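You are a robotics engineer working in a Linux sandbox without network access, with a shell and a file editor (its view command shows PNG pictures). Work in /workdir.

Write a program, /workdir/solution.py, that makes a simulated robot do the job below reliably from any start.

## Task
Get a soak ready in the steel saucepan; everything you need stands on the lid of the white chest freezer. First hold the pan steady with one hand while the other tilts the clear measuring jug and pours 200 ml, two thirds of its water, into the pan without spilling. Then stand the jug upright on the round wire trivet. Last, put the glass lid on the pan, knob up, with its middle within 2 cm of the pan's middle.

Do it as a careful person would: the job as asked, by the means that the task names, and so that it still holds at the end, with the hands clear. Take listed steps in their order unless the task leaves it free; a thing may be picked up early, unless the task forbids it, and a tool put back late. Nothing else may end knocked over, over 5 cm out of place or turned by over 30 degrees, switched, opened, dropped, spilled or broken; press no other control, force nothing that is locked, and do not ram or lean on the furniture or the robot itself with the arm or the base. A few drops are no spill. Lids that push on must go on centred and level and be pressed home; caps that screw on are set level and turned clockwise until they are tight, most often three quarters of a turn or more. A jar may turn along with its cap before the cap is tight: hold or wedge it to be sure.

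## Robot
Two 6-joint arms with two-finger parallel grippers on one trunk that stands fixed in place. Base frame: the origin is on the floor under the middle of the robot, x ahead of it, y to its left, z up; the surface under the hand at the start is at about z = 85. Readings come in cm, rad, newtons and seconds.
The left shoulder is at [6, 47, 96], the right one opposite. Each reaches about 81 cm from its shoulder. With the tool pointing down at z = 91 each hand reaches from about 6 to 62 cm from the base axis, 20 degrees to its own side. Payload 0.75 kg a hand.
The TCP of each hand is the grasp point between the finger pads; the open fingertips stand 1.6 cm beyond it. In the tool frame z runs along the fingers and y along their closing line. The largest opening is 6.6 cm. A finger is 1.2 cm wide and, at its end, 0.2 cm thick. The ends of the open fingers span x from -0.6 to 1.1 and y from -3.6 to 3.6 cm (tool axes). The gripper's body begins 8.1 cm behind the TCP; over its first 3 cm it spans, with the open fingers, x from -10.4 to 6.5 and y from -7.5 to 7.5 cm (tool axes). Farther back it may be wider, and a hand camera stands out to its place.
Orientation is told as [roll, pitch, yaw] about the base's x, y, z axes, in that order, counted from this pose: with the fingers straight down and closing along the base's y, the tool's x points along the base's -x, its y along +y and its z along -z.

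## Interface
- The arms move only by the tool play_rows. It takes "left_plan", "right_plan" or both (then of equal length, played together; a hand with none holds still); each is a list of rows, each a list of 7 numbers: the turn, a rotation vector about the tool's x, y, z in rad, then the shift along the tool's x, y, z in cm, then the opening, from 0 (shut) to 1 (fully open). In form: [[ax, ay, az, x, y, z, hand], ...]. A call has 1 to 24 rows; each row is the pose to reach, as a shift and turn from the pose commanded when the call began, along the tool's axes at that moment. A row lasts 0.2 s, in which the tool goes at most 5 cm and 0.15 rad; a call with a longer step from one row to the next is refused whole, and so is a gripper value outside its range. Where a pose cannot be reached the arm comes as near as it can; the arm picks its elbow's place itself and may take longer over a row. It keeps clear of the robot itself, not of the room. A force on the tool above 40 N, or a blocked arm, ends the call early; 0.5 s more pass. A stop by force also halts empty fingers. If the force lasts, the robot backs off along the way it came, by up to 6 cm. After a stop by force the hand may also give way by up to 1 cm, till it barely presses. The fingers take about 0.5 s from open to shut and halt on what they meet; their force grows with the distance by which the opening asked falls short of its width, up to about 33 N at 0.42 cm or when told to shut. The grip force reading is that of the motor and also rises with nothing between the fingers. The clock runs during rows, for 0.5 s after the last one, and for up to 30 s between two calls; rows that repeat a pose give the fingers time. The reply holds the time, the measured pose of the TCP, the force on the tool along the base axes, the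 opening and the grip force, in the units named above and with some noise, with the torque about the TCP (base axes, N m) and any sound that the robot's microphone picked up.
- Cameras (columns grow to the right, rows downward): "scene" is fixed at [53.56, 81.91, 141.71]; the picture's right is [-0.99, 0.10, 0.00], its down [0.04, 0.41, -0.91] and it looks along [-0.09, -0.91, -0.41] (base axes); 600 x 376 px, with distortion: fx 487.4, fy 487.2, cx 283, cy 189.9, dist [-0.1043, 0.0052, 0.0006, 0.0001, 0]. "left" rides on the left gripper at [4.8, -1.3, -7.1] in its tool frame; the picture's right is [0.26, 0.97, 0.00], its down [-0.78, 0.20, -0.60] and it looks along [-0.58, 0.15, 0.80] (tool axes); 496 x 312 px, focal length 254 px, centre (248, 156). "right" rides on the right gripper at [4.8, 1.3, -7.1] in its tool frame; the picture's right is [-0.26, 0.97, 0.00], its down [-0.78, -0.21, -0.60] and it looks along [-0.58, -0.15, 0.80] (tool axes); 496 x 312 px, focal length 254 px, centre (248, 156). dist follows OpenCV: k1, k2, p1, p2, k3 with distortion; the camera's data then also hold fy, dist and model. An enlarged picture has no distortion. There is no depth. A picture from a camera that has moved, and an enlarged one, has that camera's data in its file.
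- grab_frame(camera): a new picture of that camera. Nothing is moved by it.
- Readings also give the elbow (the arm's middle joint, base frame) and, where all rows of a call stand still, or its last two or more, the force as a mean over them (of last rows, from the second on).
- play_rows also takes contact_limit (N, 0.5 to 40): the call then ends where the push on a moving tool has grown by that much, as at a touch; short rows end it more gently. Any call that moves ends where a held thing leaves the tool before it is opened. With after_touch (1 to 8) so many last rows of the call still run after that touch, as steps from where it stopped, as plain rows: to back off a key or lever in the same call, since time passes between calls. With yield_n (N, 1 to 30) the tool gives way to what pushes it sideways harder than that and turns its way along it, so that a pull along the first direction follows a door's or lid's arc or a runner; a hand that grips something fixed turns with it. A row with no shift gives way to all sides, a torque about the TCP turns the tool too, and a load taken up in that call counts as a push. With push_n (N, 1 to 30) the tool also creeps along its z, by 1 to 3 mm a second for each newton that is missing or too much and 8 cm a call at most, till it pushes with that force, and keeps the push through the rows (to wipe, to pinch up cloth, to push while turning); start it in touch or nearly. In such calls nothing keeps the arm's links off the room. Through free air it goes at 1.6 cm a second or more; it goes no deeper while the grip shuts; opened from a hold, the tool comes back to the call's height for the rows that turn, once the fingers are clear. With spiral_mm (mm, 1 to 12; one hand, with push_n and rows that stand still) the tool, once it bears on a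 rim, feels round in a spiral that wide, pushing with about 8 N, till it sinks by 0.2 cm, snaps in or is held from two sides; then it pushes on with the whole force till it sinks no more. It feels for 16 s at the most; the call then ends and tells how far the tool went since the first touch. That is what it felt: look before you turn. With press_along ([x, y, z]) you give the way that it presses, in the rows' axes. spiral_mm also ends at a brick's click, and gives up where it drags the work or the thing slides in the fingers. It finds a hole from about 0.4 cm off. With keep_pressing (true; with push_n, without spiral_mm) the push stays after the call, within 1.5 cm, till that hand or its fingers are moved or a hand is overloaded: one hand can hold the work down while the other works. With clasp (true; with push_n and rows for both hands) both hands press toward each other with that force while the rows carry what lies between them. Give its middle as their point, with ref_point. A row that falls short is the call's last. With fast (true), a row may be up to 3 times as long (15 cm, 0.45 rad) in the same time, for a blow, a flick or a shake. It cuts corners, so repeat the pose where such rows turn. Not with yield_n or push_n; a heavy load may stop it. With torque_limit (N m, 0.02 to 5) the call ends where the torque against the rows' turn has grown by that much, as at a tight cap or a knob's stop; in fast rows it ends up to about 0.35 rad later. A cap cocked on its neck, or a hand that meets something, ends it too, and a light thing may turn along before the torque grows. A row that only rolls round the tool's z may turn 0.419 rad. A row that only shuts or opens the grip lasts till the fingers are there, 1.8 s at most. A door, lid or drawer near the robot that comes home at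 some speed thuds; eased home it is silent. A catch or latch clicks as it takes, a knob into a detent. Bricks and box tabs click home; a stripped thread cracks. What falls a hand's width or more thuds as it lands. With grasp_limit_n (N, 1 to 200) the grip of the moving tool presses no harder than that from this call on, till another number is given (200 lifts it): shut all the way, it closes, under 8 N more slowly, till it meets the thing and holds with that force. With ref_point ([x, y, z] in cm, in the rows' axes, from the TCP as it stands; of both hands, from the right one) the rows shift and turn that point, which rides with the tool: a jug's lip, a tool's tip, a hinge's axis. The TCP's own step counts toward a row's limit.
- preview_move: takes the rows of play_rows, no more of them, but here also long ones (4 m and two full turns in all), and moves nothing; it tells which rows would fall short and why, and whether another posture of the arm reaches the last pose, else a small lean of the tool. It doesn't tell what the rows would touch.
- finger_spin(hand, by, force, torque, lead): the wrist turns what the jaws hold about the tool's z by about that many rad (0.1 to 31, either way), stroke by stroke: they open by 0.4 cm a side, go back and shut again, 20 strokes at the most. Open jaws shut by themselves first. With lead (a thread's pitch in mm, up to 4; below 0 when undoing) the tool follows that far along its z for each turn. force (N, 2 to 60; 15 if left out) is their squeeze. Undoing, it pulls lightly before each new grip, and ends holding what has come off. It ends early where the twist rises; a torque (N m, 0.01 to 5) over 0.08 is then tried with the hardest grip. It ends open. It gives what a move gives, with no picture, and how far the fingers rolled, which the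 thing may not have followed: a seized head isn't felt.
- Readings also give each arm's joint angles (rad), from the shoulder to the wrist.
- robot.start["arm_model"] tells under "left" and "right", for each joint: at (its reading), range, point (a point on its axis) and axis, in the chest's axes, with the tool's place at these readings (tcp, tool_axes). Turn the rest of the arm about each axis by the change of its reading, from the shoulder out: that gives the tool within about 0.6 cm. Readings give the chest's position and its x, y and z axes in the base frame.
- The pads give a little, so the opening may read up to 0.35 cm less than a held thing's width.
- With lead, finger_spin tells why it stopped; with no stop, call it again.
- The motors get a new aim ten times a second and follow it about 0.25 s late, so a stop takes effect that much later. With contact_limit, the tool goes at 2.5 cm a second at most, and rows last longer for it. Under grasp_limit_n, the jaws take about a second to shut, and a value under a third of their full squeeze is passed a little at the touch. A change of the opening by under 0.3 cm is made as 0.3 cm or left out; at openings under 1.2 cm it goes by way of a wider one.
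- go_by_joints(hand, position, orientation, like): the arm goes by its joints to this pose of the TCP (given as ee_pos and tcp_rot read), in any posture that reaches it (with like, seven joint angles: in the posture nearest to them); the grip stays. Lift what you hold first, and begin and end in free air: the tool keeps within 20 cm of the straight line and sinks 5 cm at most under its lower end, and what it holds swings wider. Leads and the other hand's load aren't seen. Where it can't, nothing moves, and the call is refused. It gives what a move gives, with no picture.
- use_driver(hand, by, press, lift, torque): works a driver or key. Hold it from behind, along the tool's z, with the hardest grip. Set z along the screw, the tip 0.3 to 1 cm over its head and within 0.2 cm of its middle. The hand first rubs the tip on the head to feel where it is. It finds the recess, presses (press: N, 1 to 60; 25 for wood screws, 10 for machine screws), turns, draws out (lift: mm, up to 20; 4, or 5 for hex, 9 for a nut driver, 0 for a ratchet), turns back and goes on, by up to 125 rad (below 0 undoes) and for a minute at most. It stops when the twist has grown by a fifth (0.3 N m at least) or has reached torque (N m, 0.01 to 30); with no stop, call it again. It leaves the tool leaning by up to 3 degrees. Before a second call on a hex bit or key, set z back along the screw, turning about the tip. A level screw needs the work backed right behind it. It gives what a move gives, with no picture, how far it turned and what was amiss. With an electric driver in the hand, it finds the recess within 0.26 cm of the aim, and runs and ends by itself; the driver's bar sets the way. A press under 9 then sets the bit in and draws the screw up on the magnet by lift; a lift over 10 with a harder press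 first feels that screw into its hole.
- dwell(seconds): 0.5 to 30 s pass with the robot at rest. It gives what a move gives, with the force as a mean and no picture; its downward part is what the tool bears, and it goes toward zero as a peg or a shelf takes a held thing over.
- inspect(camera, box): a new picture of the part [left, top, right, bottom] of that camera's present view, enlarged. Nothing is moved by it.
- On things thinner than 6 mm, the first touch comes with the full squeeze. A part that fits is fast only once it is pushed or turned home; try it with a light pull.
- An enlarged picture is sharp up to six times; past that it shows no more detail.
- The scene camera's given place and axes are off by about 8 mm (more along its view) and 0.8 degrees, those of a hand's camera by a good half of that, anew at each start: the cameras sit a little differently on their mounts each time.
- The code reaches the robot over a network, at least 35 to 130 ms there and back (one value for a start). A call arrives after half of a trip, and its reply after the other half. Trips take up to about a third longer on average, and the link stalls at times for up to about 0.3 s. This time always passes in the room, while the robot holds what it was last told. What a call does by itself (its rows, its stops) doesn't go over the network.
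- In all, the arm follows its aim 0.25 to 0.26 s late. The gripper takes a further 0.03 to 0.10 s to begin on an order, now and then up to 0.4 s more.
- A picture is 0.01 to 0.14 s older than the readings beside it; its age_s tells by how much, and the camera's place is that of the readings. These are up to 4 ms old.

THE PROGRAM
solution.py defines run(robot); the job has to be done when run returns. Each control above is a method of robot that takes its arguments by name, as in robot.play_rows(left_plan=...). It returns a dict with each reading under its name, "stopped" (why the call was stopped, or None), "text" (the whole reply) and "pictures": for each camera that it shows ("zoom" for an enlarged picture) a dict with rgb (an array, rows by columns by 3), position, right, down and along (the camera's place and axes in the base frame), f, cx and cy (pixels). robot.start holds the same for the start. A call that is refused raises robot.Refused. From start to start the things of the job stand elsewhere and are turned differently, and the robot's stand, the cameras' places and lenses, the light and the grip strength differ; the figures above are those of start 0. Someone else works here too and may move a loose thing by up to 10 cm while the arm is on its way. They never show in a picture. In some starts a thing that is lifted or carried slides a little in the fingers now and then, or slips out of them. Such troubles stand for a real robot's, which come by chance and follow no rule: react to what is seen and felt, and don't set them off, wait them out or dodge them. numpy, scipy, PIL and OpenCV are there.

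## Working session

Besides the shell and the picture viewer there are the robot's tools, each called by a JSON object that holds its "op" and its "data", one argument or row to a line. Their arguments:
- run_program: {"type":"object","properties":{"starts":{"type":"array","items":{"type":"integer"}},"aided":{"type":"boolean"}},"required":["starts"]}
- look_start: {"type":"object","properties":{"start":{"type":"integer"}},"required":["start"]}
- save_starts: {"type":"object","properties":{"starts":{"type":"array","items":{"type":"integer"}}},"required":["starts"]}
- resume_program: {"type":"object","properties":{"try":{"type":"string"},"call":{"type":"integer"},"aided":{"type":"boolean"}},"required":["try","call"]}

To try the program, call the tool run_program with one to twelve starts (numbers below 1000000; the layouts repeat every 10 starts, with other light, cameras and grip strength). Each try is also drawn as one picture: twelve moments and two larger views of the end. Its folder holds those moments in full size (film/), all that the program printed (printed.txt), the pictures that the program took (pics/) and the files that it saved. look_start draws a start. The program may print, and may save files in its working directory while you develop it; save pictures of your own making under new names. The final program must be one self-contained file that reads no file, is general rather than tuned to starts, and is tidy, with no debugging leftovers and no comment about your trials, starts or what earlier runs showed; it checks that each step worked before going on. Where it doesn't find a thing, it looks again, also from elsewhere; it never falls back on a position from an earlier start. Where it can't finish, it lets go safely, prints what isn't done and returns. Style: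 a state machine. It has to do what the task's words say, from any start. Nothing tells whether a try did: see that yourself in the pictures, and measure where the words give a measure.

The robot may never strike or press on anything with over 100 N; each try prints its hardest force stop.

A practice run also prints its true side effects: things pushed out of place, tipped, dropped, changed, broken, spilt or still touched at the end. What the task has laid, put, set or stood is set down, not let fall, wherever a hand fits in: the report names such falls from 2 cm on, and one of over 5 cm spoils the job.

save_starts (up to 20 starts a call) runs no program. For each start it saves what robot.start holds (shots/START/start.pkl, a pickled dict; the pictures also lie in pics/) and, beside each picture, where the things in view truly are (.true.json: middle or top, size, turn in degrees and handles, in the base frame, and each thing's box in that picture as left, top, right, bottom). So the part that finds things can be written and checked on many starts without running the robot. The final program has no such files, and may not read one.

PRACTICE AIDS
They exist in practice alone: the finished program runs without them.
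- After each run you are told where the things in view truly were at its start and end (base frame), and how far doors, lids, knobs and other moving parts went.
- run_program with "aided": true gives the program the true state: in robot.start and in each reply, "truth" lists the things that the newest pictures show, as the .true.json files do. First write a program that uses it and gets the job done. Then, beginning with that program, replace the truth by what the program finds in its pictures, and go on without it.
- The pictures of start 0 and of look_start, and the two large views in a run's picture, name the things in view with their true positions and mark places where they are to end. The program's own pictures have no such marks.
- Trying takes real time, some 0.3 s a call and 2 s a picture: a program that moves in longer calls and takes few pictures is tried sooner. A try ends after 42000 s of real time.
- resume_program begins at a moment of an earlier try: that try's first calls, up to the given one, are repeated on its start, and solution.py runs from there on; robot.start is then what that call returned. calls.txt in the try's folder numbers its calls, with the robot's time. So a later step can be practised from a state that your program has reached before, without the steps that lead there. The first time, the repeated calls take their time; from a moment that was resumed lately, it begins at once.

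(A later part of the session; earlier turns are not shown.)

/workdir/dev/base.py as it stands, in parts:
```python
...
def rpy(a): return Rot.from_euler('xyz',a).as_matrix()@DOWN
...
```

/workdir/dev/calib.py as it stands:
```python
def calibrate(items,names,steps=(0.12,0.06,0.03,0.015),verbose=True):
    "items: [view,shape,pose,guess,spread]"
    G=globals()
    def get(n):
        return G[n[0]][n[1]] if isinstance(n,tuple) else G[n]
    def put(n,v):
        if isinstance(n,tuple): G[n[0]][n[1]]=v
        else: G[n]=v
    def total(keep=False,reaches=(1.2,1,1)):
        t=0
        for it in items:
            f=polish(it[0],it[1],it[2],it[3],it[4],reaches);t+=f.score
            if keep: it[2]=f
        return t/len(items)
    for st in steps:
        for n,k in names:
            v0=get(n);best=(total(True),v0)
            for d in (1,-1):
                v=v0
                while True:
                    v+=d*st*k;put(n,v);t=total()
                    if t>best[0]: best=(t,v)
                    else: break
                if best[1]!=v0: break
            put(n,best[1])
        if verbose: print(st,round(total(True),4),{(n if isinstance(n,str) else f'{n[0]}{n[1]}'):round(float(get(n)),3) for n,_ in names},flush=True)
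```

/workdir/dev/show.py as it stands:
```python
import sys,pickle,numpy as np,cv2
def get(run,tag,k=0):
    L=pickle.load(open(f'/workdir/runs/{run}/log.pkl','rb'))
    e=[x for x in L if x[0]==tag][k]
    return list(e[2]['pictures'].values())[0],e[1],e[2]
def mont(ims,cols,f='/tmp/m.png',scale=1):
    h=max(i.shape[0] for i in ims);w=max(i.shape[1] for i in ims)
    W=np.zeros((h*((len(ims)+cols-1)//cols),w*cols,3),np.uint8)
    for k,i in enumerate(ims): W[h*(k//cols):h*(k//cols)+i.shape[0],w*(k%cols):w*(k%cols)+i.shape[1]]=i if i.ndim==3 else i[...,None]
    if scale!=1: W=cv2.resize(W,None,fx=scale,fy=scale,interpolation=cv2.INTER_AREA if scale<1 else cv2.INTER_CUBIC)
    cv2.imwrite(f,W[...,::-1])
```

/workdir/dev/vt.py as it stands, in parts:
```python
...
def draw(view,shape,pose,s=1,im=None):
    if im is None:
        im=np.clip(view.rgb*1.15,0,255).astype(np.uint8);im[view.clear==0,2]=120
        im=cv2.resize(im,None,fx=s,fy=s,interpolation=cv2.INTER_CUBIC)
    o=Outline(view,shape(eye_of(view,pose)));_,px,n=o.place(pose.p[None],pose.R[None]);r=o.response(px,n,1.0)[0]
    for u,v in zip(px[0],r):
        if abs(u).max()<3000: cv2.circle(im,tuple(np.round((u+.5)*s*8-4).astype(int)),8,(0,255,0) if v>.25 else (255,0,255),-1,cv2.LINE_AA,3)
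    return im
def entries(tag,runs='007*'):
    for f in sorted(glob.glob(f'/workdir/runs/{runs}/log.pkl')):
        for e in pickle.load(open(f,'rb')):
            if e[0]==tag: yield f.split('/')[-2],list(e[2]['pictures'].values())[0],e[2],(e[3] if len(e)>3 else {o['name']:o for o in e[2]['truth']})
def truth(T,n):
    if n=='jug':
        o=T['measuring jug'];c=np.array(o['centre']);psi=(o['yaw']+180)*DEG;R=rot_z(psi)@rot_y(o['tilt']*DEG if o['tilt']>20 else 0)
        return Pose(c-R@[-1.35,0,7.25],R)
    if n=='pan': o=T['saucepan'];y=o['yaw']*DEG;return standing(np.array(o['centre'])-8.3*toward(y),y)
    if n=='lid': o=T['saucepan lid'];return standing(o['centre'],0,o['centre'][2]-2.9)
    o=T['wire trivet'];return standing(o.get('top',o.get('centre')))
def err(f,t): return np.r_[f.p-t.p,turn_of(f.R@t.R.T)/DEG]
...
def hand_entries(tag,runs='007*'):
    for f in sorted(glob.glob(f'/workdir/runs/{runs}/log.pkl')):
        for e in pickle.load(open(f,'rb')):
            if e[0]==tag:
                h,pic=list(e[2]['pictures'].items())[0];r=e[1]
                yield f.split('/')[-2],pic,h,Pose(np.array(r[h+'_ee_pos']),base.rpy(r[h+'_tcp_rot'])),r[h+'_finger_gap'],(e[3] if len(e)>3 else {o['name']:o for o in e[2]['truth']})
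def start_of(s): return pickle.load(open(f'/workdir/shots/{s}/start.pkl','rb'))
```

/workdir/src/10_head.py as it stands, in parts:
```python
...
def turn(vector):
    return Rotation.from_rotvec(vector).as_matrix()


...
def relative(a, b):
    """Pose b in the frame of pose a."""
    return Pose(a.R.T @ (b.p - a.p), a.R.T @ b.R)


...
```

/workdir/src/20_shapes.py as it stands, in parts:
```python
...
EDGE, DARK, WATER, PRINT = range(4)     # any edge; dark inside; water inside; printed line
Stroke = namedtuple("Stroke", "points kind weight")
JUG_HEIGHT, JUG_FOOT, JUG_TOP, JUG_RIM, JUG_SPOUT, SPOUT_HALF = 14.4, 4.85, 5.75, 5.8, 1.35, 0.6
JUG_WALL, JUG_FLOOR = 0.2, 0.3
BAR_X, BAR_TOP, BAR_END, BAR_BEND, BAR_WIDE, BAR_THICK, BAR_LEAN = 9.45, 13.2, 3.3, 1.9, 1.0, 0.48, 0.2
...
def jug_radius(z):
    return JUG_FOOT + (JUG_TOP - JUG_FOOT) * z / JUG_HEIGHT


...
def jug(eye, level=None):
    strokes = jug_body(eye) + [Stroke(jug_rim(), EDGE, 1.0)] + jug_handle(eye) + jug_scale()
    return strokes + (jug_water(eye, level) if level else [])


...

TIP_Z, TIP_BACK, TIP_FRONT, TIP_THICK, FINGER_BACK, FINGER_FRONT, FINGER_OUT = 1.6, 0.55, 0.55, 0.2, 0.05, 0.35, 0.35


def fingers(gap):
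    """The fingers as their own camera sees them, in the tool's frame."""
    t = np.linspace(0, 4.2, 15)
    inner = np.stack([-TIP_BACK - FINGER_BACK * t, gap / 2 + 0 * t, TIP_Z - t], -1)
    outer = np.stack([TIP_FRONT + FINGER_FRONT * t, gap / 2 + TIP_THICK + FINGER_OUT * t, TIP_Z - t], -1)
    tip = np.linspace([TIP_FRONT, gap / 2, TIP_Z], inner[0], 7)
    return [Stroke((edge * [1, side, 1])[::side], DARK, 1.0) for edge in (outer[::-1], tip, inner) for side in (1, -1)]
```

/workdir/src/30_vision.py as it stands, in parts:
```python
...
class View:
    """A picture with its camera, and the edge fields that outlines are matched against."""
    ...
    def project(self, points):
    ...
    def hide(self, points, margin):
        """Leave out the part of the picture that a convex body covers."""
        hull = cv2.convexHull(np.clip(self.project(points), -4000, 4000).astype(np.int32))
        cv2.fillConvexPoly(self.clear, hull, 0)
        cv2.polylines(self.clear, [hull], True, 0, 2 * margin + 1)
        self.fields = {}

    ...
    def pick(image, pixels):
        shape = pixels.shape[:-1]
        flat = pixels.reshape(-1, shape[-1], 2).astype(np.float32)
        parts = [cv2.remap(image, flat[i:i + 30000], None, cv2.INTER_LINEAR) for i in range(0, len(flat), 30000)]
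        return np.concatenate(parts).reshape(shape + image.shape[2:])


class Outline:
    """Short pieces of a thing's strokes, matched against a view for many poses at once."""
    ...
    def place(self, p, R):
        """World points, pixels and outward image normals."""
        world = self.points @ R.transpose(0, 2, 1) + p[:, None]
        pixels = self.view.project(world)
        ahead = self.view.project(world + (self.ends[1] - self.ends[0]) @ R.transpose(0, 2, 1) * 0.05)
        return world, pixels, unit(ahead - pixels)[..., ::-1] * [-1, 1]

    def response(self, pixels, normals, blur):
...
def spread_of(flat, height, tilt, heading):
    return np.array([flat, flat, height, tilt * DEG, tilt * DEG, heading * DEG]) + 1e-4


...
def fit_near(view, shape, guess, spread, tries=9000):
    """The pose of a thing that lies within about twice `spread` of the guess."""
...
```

View /tmp/m.png

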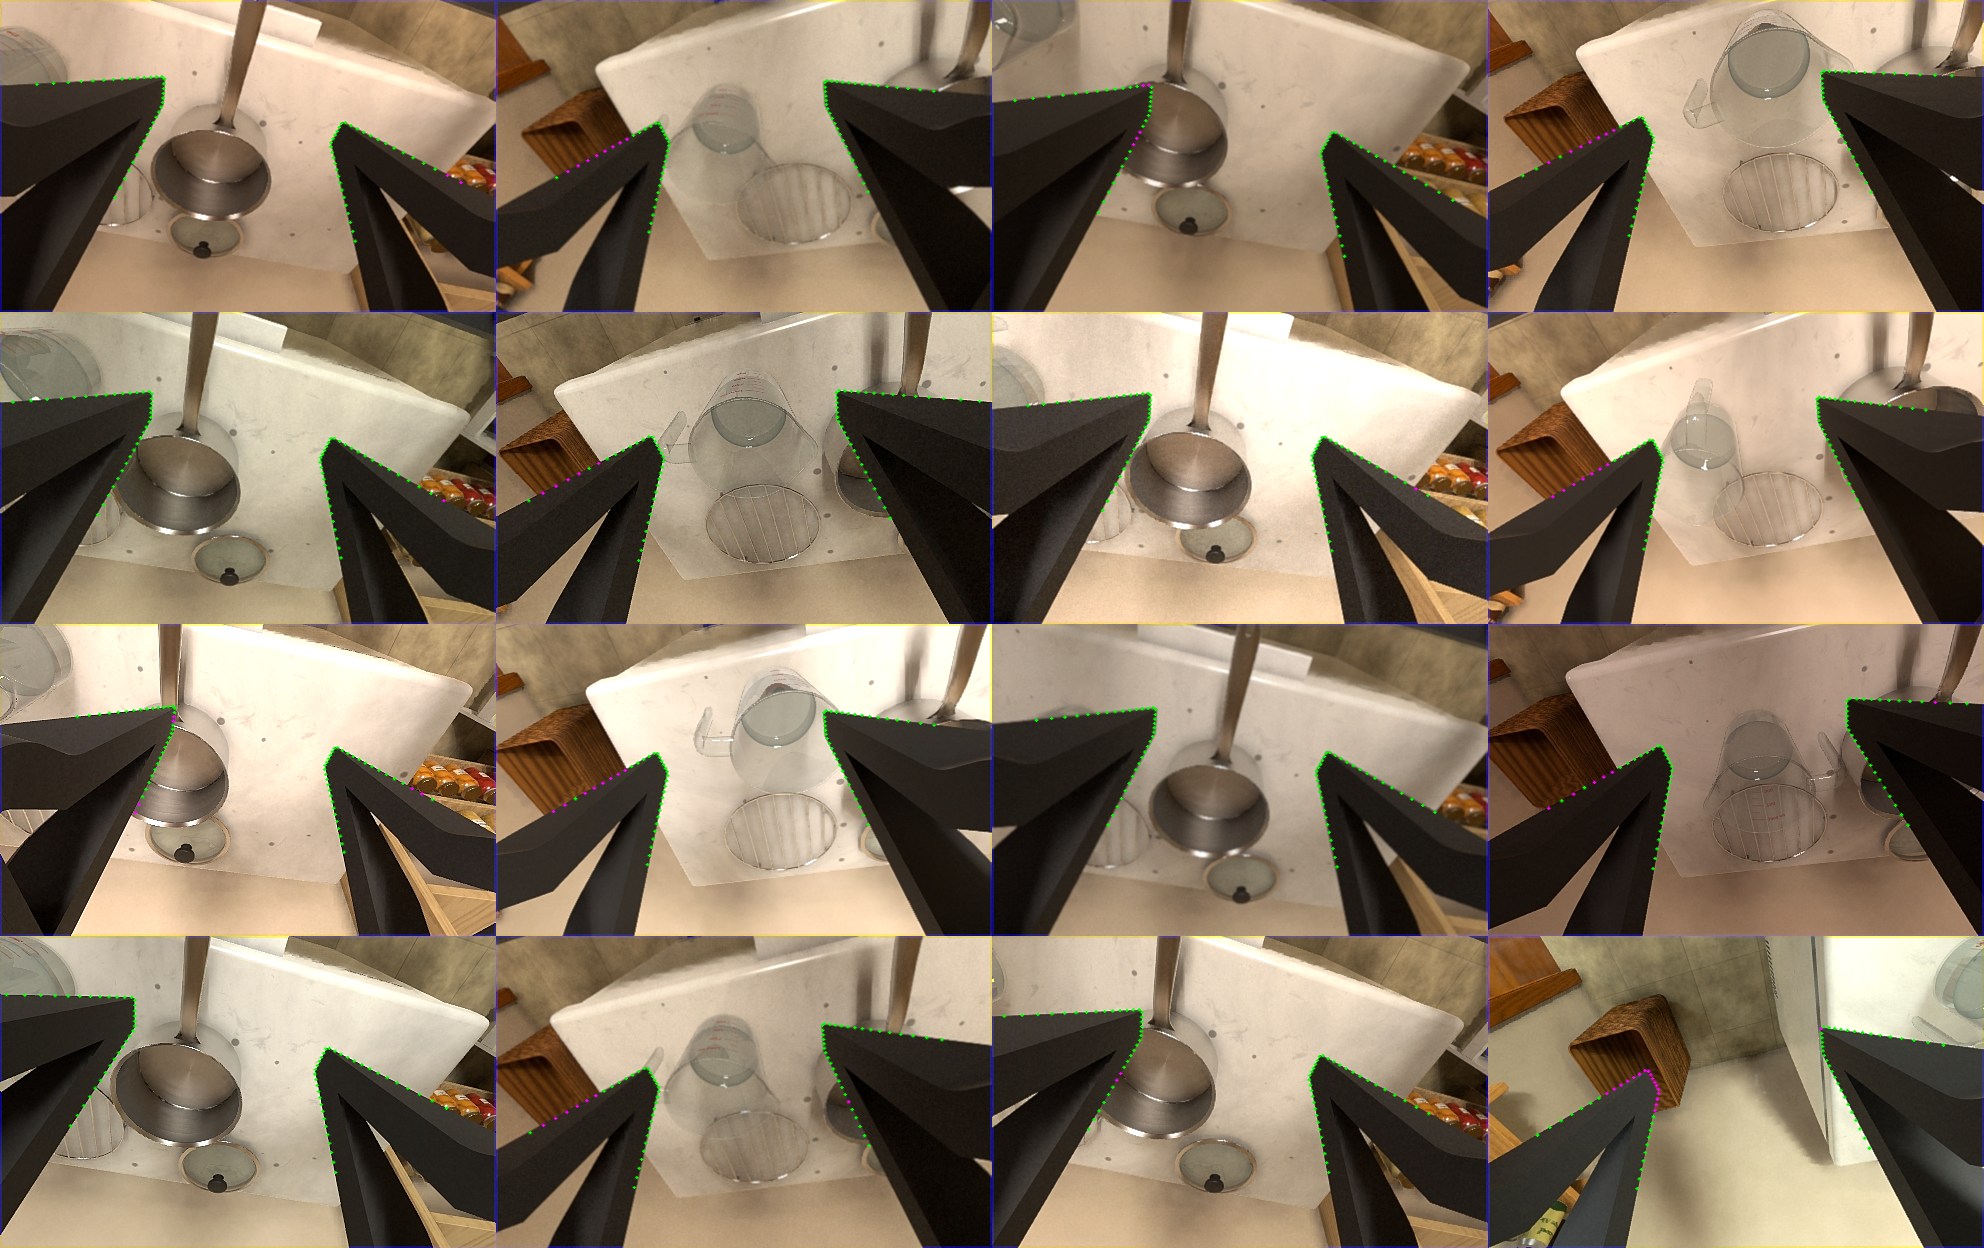

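```bash
cd /workdir; cat > /tmp/a.py <<'E'
exec(open('/workdir/dev/vt.py').read())
from scipy.optimize import least_squares
from scipy.ndimage import map_coordinates
items=[]
sp=spread_of(.35,.35,.5,.5)
FINGER_BACK,FINGER_FRONT,FINGER_OUT,TIP_THICK,TIP_BACK=.163,.233,.309,0,.52
for s in range(20):
    S=start_of(s)
    for h in ['left','right']:
        v=View(S['pictures'][h]);tcp=Pose(np.array(S[h+'_ee_pos']),base.rpy(S[h+'_tcp_rot']))
        sh=lambda e:fingers(6.6)
        f=fit_near(v,sh,tcp,sp,1500)
        if f.score<.7: print('low',s,h,f.score);continue
        o=Outline(v,sh(0));_,px,n=o.place(f.p[None],f.R[None])
        off=np.linspace(-3,3,25);r=o.response(px[:,None]+off[:,None,None]*n[:,None],n[:,None],0)[0]
        w=np.maximum(r,0)**3;m=(w*off[:,None]).sum(0)/(w.sum(0)+1e-9)
        items.append((v,tcp,px[0]+m[:,None]*n[0],n[0],r.max(0)>.4,f))
names=['FINGER_BACK','FINGER_FRONT','FINGER_OUT','TIP_THICK','TIP_BACK','TIP_FRONT','TIP_Z']
def res(x):
    for k,nm in enumerate(names): globals()[nm]=x[k]
    out=[];P=Outline(items[0][0],fingers(6.6+x[7])).points
    for i,(v,tcp,u,n,ok,f) in enumerate(items):
        d=x[8+6*i:14+6*i];q=v.project(tcp.p+(P@turn(d[3:]*DEG).T+d[:3])@tcp.R.T)
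        out+=[np.sum((q-u)*n,1)[ok]/1.0,d/[.3,.3,.3,.3,.3,.3]]
    return np.concatenate(out)
x0=np.r_[[globals()[n] for n in names],0,np.zeros(6*len(items))]
r=least_squares(res,x0,loss='soft_l1');print(dict(zip(names+['dg'],r.x[:8].round(3))),np.sqrt(np.mean(r.fun**2)))
d=r.x[8:].reshape(-1,6);print(d.mean(0),d.std(0),abs(d).max(0))
E
time python /tmp/a.py
```

```text
low 7 right 0.6549022005706587
low 14 right 0.6237947366739094
low 15 right 0.6696979716755724
{'FINGER_BACK': np.float64(0.166), 'FINGER_FRONT': np.float64(0.245), 'FINGER_OUT': np.float64(0.282), 'TIP_THICK': np.float64(-0.037), 'TIP_BACK': np.float64(-2.166), 'TIP_FRONT': np.float64(2.743), 'TIP_Z': np.float64(-2.331), 'dg': np.float64(-2.984)} 0.5736135047274799
[-0.01 -0.06  0.02 -0.13  0.01  0.05] [0.22 0.59 0.21 1.07 0.26 0.23] [0.62 0.97 0.52 1.64 0.6  0.62]
real	0m14.465s
user	0m20.344s
sys	0m0.463s
```

```bash
cd /workdir; sed -i 's/fingers(6.6+x\[7\])/fingers(6.6)/; s/return np.concatenate(out)/return np.concatenate(out+[x[7:8]])/' /tmp/a.py; cat >> /tmp/a.py <<'E'
print(d[:12])
E
time python /tmp/a.py
```

```text
low 7 right 0.6549022005706587
low 14 right 0.6237947366739094
low 15 right 0.6696979716755724
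{'FINGER_BACK': np.float64(0.174), 'FINGER_FRONT': np.float64(0.252), 'FINGER_OUT': np.float64(0.272), 'TIP_THICK': np.float64(-0.227), 'TIP_BACK': np.float64(0.005), 'TIP_FRONT': np.float64(1.083), 'TIP_Z': np.float64(1.579), 'dg': np.float64(0.0)} 0.658105124816479
[-0.02 -0.04  0.03 -0.17  0.02  0.05] [0.36 0.28 0.38 1.3  0.3  0.21] [1.04 0.77 0.92 2.1  0.76 0.64]
[[ 0.19 -0.06 -0.18 -1.35 -0.19 -0.21]
 [-0.19  0.04  0.49  1.04 -0.08  0.22]
 [-0.1  -0.08 -0.53 -1.57  0.11  0.23]
 [ 0.36  0.07 -0.06  0.97  0.38  0.29]
 [-0.01 -0.4  -0.27 -1.25 -0.02 -0.04]
 [ 0.16  0.21 -0.46  0.79 -0.01  0.36]
 [-0.14 -0.11  0.05 -0.74  0.05 -0.06]
 [-0.36 -0.03  0.4   1.45 -0.21 -0.14]
 [-0.28  0.29  0.71 -1.75  0.1  -0.24]
 [-0.35 -0.12  0.3   1.18 -0.07  0.14]
 [-0.26 -0.    0.03 -1.47 -0.24  0.13]
 [ 0.15  0.77 -0.34  0.43 -0.17  0.06]]
real	0m9.428s
user	0m13.102s
sys	0m0.346s
```

```bash
cd /workdir; python - <<'E'
s=open('/workdir/src/20_shapes.py').read()
s=s.replace("gap / 2 + 0 * t, TIP_Z - t], -1)","gap / 2 + FINGER_IN * t, TIP_Z - t], -1)").replace("def fingers(gap)","FINGER_IN = 0.0\n\n\ndef fingers(gap)")
open('/workdir/src/20_shapes.py','w').write(s)
s=open('/tmp/a.py').read()
s=s.replace("'TIP_Z']","'TIP_Z','FINGER_IN']").replace("+[x[7:8]]","").replace("for n in names],0,","for n in names],")
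open('/tmp/a.py','w').write(s)
E
time python /tmp/a.py
```

```text
low 7 right 0.6549022005706587
low 14 right 0.6237947366739094
low 15 right 0.6696979716755724
{'FINGER_BACK': np.float64(0.335), 'FINGER_FRONT': np.float64(0.214), 'FINGER_OUT': np.float64(0.403), 'TIP_THICK': np.float64(0.291), 'TIP_BACK': np.float64(0.008), 'TIP_FRONT': np.float64(0.937), 'TIP_Z': np.float64(1.556), 'FINGER_IN': np.float64(0.086)} 0.3413914240589171
[-0.02 -0.03  0.03 -0.07  0.    0.08] [0.38 0.28 0.38 0.18 0.15 0.24] [1.12 0.75 0.88 0.76 0.37 0.5 ]
[[ 0.2   0.   -0.18  0.01 -0.37 -0.08]
 [-0.19 -0.02  0.5  -0.16 -0.04  0.23]
 [-0.11 -0.02 -0.56 -0.16  0.24  0.35]
 [ 0.39  0.01 -0.05 -0.22  0.11  0.21]
 [-0.01 -0.35 -0.28 -0.19  0.02  0.06]
 [ 0.17  0.16 -0.47 -0.22 -0.06  0.37]
 [-0.15 -0.06  0.04  0.24  0.17 -0.1 ]
 [-0.39 -0.09  0.39  0.08 -0.07 -0.21]
 [-0.29  0.36  0.71 -0.15  0.17 -0.09]
 [-0.37 -0.18  0.29 -0.13  0.06  0.19]
 [-0.27  0.06  0.01 -0.09 -0.11  0.25]
 [ 0.15  0.75 -0.33  0.   -0.19  0.08]]
real	0m11.433s
user	0m16.258s
sys	0m0.320s
```

```bash
cd /workdir; python - <<'E'
s=open('/workdir/src/20_shapes.py').read()
i=s.index('TIP_Z, TIP_BACK')
s=s[:i]+'''def finger_edges(gap, back):
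    """The inner and the outer edge of the finger on the +y side, `back` cm from its tip."""
    back = np.asarray(back, float)[:, None]
    return ([0.0, gap / 2, 1.56] + back * [-0.335, 0.086, -1], [0.94, gap / 2 + 0.29, 1.56] + back * [0.214, 0.403, -1])


def fingers(gap):
    """The fingers as their own camera sees them, in the tool's frame."""
    inner, outer = finger_edges(gap, np.linspace(0, 4.2, 15))
    tip = np.linspace(outer[0] - [0, 0.29, 0], inner[0], 7)
    return [Stroke((edge * [1, side, 1])[::side], DARK, 1.0) for edge in (outer[::-1], tip, inner) for side in (1, -1)]


def finger_bodies(gap):
    """Convex bodies that cover the fingers, in the tool's frame."""
    blade = np.concatenate(finger_edges(gap, [0, 6.5]))
    root = np.array([[x, gap / 2 + y, z] for x in (-2.0, 2.5) for y in (0.6, 3.8) for z in (-3.2, -5.5)])
    return [body * [1, side, 1] for body in (blade, root) for side in (1, -1)]


'''
open('/workdir/src/20_shapes.py','w').write(s)
E
cat >> dev/vt.py <<'E'
_off={}
def cam_offset(s,h):
    if (s,h) not in _off:
        S=start_of(s);v=View(S['pictures'][h]);tcp=Pose(np.array(S[h+'_ee_pos']),base.rpy(S[h+'_tcp_rot']))
        f=fit_near(v,lambda e:fingers(6.6),tcp,spread_of(.4,.4,.2,.2),1500);_off[s,h]=relative(tcp,f).p
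    return _off[s,h]
def hviews(tag,runs='007*'):
    for run,pic,h,tcp,g,T in hand_entries(tag,runs):
        v=View(pic);v.eye=v.eye-tcp.R@cam_offset(int(run.split('start')[1]),h)
        for b in finger_bodies(g): v.hide(tcp.p+b@tcp.R.T,4)
        yield run,v,tcp,T
E
cat > /tmp/a.py <<'E'
exec(open('/workdir/dev/vt.py').read())
ims=[]
sp=spread_of(1.5,1.3,3,3.5)
for tag,ks in [('topjug',range(8)),('prepinch',range(0,8,2)),('pre',range(8))]:
    es=list(hviews(tag))
    for k in ks:
        run,v,tcp,T=es[k];t=truth(T,'jug');sh=lambda e:jug(e,4.2)
        f=fit_near(v,sh,t,sp);print(tag,run,err(f,t),round(f.score,2),round(f.seen,2));ims.append(draw(v,sh,f))
mont(ims,4)
E
time python /tmp/a.py
```

```text
topjug 007_start12 [ 0.21  0.34  0.87  0.45 -1.75  1.71] 0.57 0.94
topjug 007_start16 [-0.88 -0.32  0.99  0.52  1.19 -0.88] 0.6 0.95
topjug 007_start17 [ 0.08 -0.59  0.75 -0.33 -1.08  0.5 ] 0.61 0.93
topjug 007_start18 [-0.32 -2.14  0.63 -2.01  0.62 -2.04] 0.55 0.95
topjug 007_start3 [-1.35  0.01  0.82  1.04  1.73  0.24] 0.6 0.95
topjug 007_start5 [-0.35 -0.29  0.83  0.74  0.37 -3.87] 0.48 0.97
topjug 007_start8 [-0.12 -2.18  0.71 -2.06  0.46 -1.94] 0.59 0.96
topjug 007_start9 [ 0.28 -2.25  0.44 -3.51 -0.83  1.44] 0.5 0.81
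prepinch 007_start18 [-0.15 -1.43  0.42 -2.4   0.49  0.05] 0.7 0.47
prepinch 007_start3 [-0.71  0.11  0.16  0.62  0.96 -0.04] 0.77 0.35
prepinch 007_start5 [-0.88 -0.11  0.59 -0.19  2.29  0.01] 0.81 0.37
prepinch 007_start8 [-0.04 -1.52  0.62 -3.33  0.08 -0.22] 0.77 0.38
pre 007_start12 [-1.02  1.39  0.02  0.12  0.33  0.04] 0.61 0.38
pre 007_start12 [-1.06  1.14  0.03 -0.    1.34 -2.79] 0.49 0.14
pre 007_start16 [-0.4  -0.34  0.11  2.07  0.77  0.57] 0.5 0.41
pre 007_start16 [ 0.39 -0.34  0.38  2.12 -0.18 -1.73] 0.56 0.17
pre 007_start17 [ 0.07  0.33  0.14  0.09 -0.83 -0.35] 0.62 0.43
pre 007_start17 [-1.08  0.15  0.04  0.63  0.23 -0.43] 0.5 0.14
pre 007_start18 [ 0.98  0.04  1.76  2.01 -2.39 -0.63] 0.62 0.46
pre 007_start18 [ 1.39  0.3   1.64  1.77 -0.96 -1.4 ] 0.77 0.26
real	0m6.359s
user	0m6.212s
sys	0m0.416s
```

View /tmp/m.png

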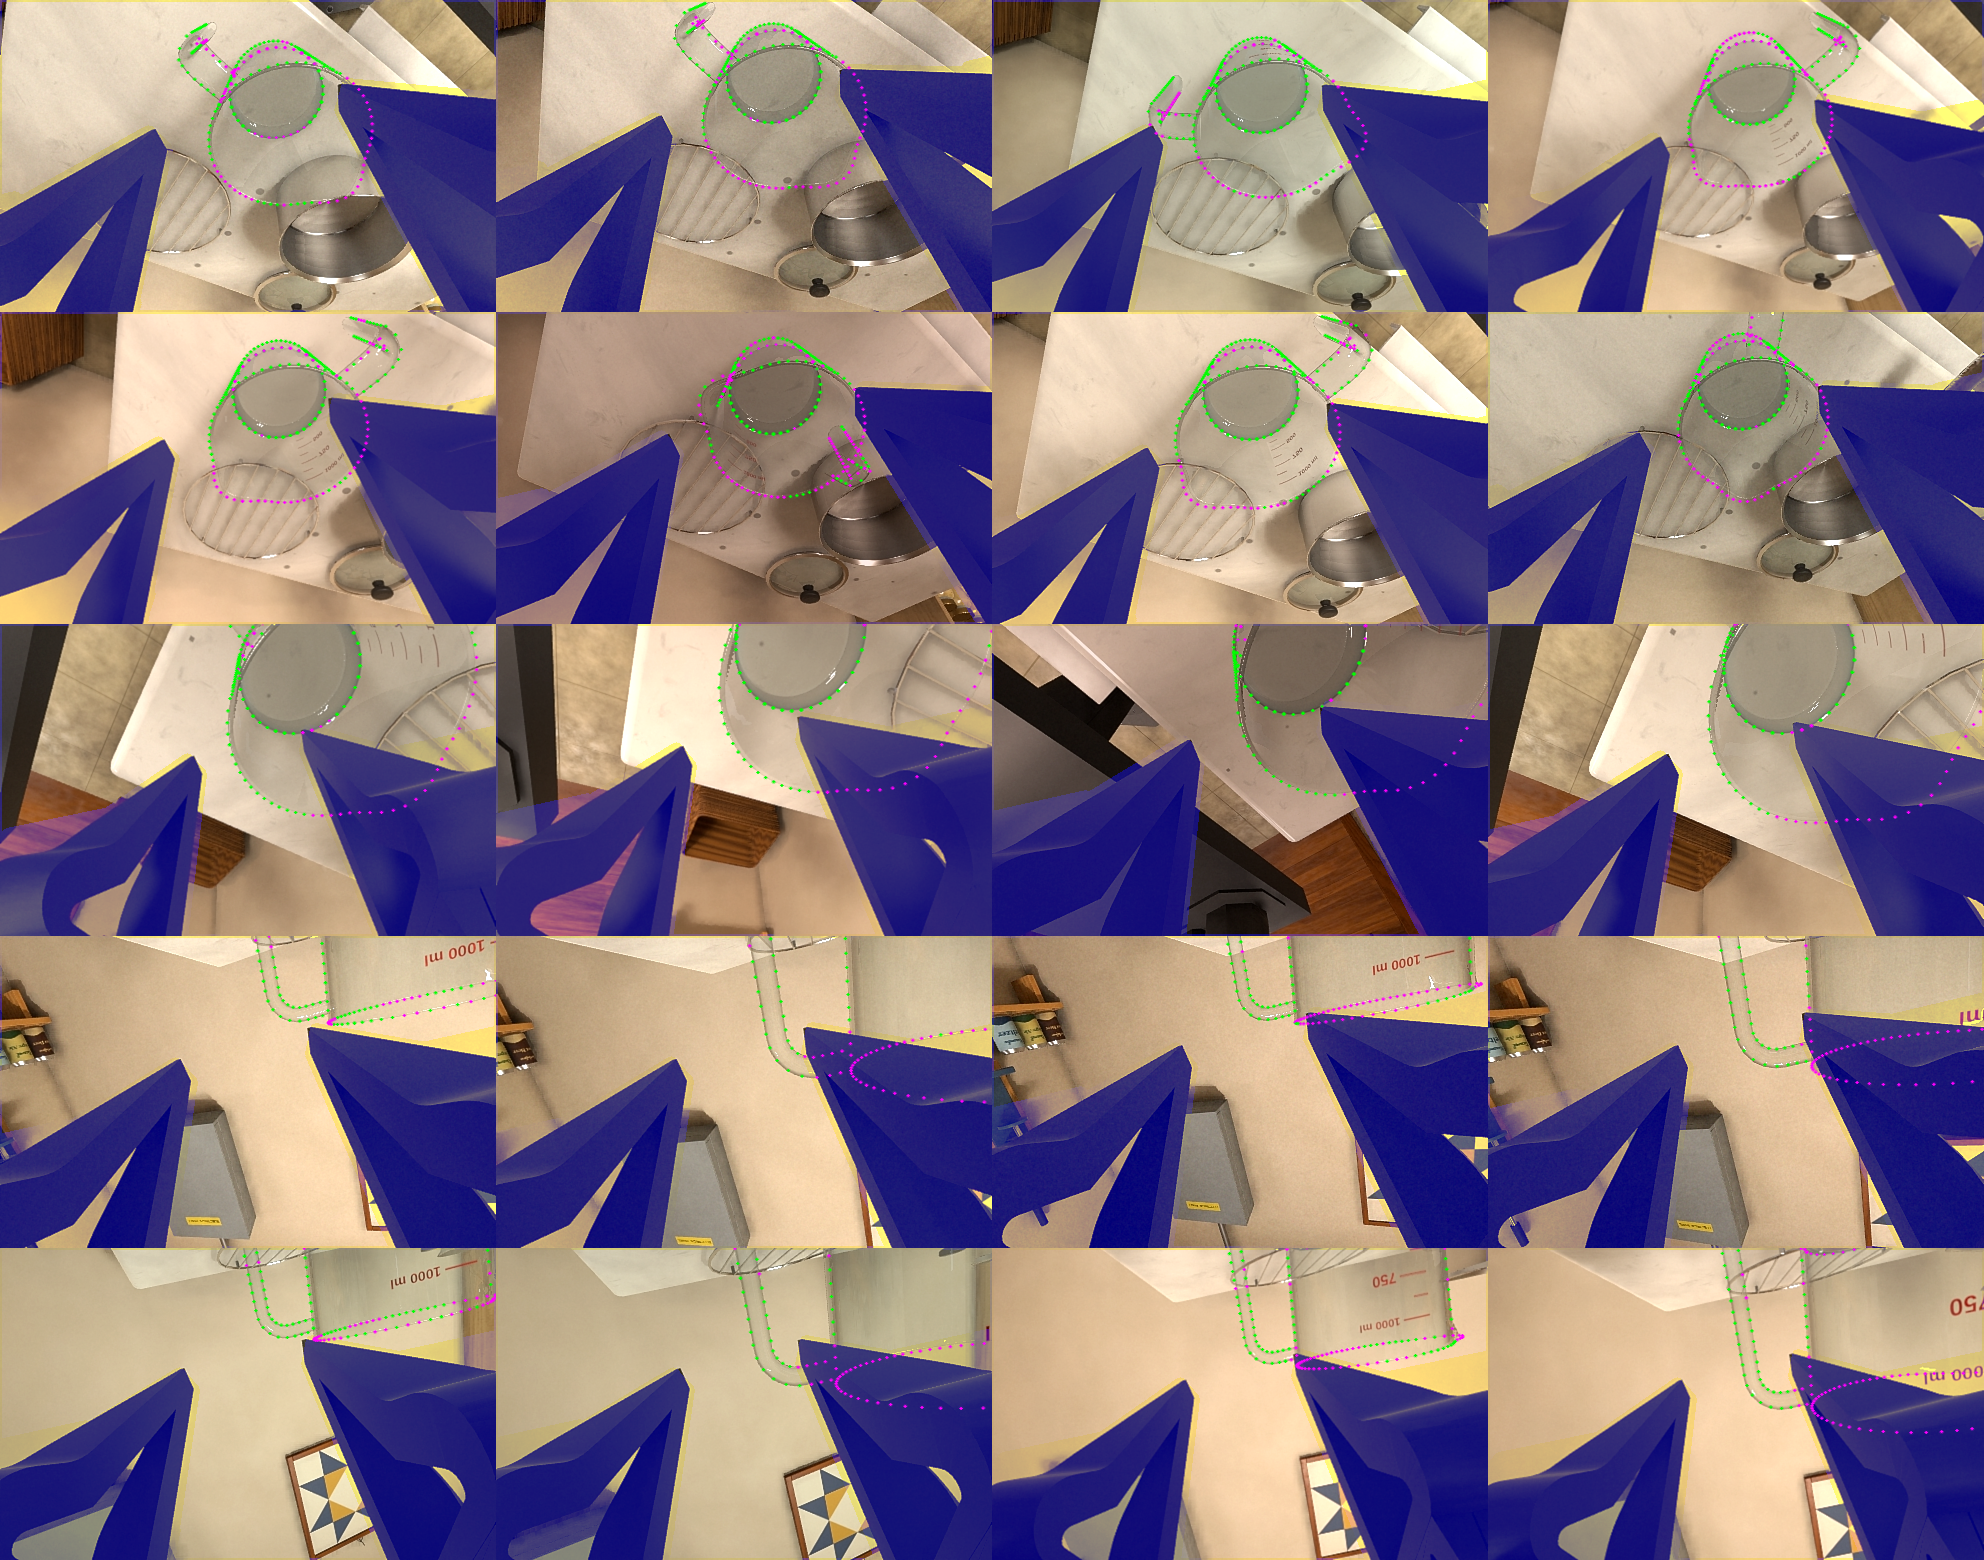

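```bash
cd /workdir; sed -i 's/for x in (-2.0, 2.5) for y in (0.6, 3.8) for z in (-3.2, -5.5)/for x in (-2.0, 2.0) for y in (0.6, 3.4) for z in (-3.3, -5.5)/' src/20_shapes.py
cat > /tmp/a.py <<'E'
exec(open('/workdir/dev/vt.py').read());exec(open('/workdir/dev/calib.py').read())
items=[];names=[]
sp=spread_of(1.5,1.3,3,3.5);ss=spread_of(1.5,1.3,1,1.5)
runs=[e[0] for e in entries('zjug')];LV=np.full(8,4.2)
def mk(i): return lambda e:jug(e,LV[i])
for i,(run,pic,r,T) in enumerate(entries('zjug')):
    v=View(pic);t=truth(T,'jug');best=None
    for lv in (3.6,3.9,4.2,4.5):
        LV[i]=lv;f=fit_near(v,mk(i),t,ss)
        if best is None or f.score>best[0].score: best=(f,lv)
    LV[i]=best[1];items.append([v,mk(i),best[0],t,ss])
for tag in ['topjug','prepinch','pre']:
    for run,v,tcp,T in hviews(tag):
        i=runs.index(run);t=truth(T,'jug');f=fit_near(v,mk(i),t,sp);items.append([v,mk(i),f,t,sp])
print(LV,np.array([i[2].score for i in items]))
calibrate(items,[(('LV',i),1) for i in range(8)]+[(n,1) for n in 'JUG_HEIGHT JUG_FOOT JUG_TOP JUG_RIM JUG_SPOUT SPOUT_HALF JUG_WALL BAR_X BAR_TOP BAR_END BAR_BEND BAR_WIDE BAR_THICK BAR_LEAN'.split()],(.12,.08,.06,.04,.03,.02))
for i in items[:8]: print(err(i[2],i[3]),round(i[2].score,2))
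print(np.mean([err(i[2],i[3]) for i in items[:8]],0))
mont([draw(i[0],i[1],i[2]) for i in items[:9]],3)
ims=[]
for it in items[:8]+items[-16::2]:
    a,z=np.meshgrid(np.linspace(10,170,320)*DEG,np.linspace(15,0,600))
    P=np.stack([jug_radius(z)*np.cos(a),jug_radius(z)*np.sin(a),z],-1)
    im=View.pick(it[0].rgb,it[0].project(it[2].p+P@it[2].R.T)).astype(np.uint8)
    for zz in range(15): cv2.putText(im,'-%d'%zz,(0,int(600-zz*40)+4),0,.4,(0,0,255))
    for aa in range(30,170,30): cv2.putText(im,'|%d'%aa,((aa-10)*2-2,595),0,.4,(0,0,255))
    ims.append(im)
mont([ims[k] for k in (0,1,2,3,4,5,6,7,11,12,14,15)],6,'/tmp/m2.png')
E
time python /tmp/a.py
```

```text
[4.5 3.9 4.5 4.5 4.2 4.2 4.2 4.2] [0.49 0.51 0.52 0.57 0.51 0.43 0.5  0.49 0.6  0.55 0.63 0.56 0.6  0.48 0.59 0.5  0.74 0.73 0.73 0.73 0.79 0.61 0.74 0.67 0.68 0.63 0.61 0.53 0.5  0.56 0.62
 0.56 0.6  0.63 0.63 0.69 0.59 0.77 0.62 0.6  0.58 0.54]
0.12 0.6232 {'LV0': 4.62, 'LV1': 4.02, 'LV2': 4.38, 'LV3': 4.38, 'LV4': 4.32, 'LV5': 4.56, 'LV6': 4.44, 'LV7': 4.08, 'JUG_HEIGHT': 14.4, 'JUG_FOOT': 4.97, 'JUG_TOP': 5.75, 'JUG_RIM': 5.8, 'JUG_SPOUT': 0.99, 'SPOUT_HALF': 0.6, 'JUG_WALL': 0.2, 'BAR_X': 9.33, 'BAR_TOP': 13.32, 'BAR_END': 3.3, 'BAR_BEND': 1.78, 'BAR_WIDE': 1.12, 'BAR_THICK': 0.48, 'BAR_LEAN': 0.2}
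0.08 0.631 {'LV0': 4.38, 'LV1': 4.02, 'LV2': 4.3, 'LV3': 4.3, 'LV4': 4.4, 'LV5': 4.24, 'LV6': 4.44, 'LV7': 4.0, 'JUG_HEIGHT': 14.4, 'JUG_FOOT': 4.97, 'JUG_TOP': 5.75, 'JUG_RIM': 5.8, 'JUG_SPOUT': 1.07, 'SPOUT_HALF': 0.6, 'JUG_WALL': 0.2, 'BAR_X': 9.41, 'BAR_TOP': 13.24, 'BAR_END': 3.62, 'BAR_BEND': 1.78, 'BAR_WIDE': 1.12, 'BAR_THICK': 0.56, 'BAR_LEAN': 0.2}
0.06 0.6426 {'LV0': 4.44, 'LV1': 4.02, 'LV2': 4.3, 'LV3': 4.24, 'LV4': 4.46, 'LV5': 4.24, 'LV6': 4.44, 'LV7': 3.94, 'JUG_HEIGHT': 14.4, 'JUG_FOOT': 4.97, 'JUG_TOP': 5.75, 'JUG_RIM': 5.8, 'JUG_SPOUT': 0.95, 'SPOUT_HALF': 0.6, 'JUG_WALL': 0.2, 'BAR_X': 9.47, 'BAR_TOP': 13.24, 'BAR_END': 4.64, 'BAR_BEND': 1.78, 'BAR_WIDE': 1.12, 'BAR_THICK': 0.56, 'BAR_LEAN': 0.2}
0.04 0.6525 {'LV0': 4.4, 'LV1': 3.98, 'LV2': 4.3, 'LV3': 4.24, 'LV4': 4.34, 'LV5': 4.24, 'LV6': 4.4, 'LV7': 3.98, 'JUG_HEIGHT': 14.4, 'JUG_FOOT': 4.97, 'JUG_TOP': 5.79, 'JUG_RIM': 5.8, 'JUG_SPOUT': 0.95, 'SPOUT_HALF': 0.6, 'JUG_WALL': 0.2, 'BAR_X': 9.51, 'BAR_TOP': 13.2, 'BAR_END': 5.32, 'BAR_BEND': 1.82, 'BAR_WIDE': 1.16, 'BAR_THICK': 0.52, 'BAR_LEAN': 0.2}
0.03 0.6565 {'LV0': 4.43, 'LV1': 4.01, 'LV2': 4.33, 'LV3': 4.21, 'LV4': 4.31, 'LV5': 4.21, 'LV6': 4.34, 'LV7': 3.89, 'JUG_HEIGHT': 14.4, 'JUG_FOOT': 4.97, 'JUG_TOP': 5.79, 'JUG_RIM': 5.8, 'JUG_SPOUT': 0.95, 'SPOUT_HALF': 0.57, 'JUG_WALL': 0.2, 'BAR_X': 9.48, 'BAR_TOP': 13.14, 'BAR_END': 5.44, 'BAR_BEND': 1.79, 'BAR_WIDE': 1.16, 'BAR_THICK': 0.52, 'BAR_LEAN': 0.17}
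0.02 0.6576 {'LV0': 4.45, 'LV1': 4.01, 'LV2': 4.31, 'LV3': 4.21, 'LV4': 4.29, 'LV5': 4.21, 'LV6': 4.36, 'LV7': 3.89, 'JUG_HEIGHT': 14.38, 'JUG_FOOT': 4.97, 'JUG_TOP': 5.79, 'JUG_RIM': 5.8, 'JUG_SPOUT': 1.05, 'SPOUT_HALF': 0.57, 'JUG_WALL': 0.2, 'BAR_X': 9.48, 'BAR_TOP': 13.14, 'BAR_END': 5.48, 'BAR_BEND': 1.77, 'BAR_WIDE': 1.14, 'BAR_THICK': 0.52, 'BAR_LEAN': 0.17}
[ 0.75  4.03 -1.55  1.05 -0.28 -0.63] 0.48
[ 1.31 -0.83 -0.27  0.92 -1.18 -0.21] 0.6
[-0.01  0.75  0.39  0.05 -0.17  1.25] 0.62
[-1.45 -0.85  0.52 -0.05  0.53 -0.33] 0.61
[ 0.55  2.23 -0.56  0.37 -0.55 -0.18] 0.55
[ 0.22  0.09  0.41  0.05 -0.41  1.22] 0.47
[ 1.98  1.64 -0.12  0.62 -0.28  1.12] 0.53
[-0.89  1.5   0.92  2.3  -0.1  -0.85] 0.5
[ 0.31  1.07 -0.03  0.66 -0.31  0.18]
real	0m53.604s
user	0m52.355s
sys	0m1.514s
```

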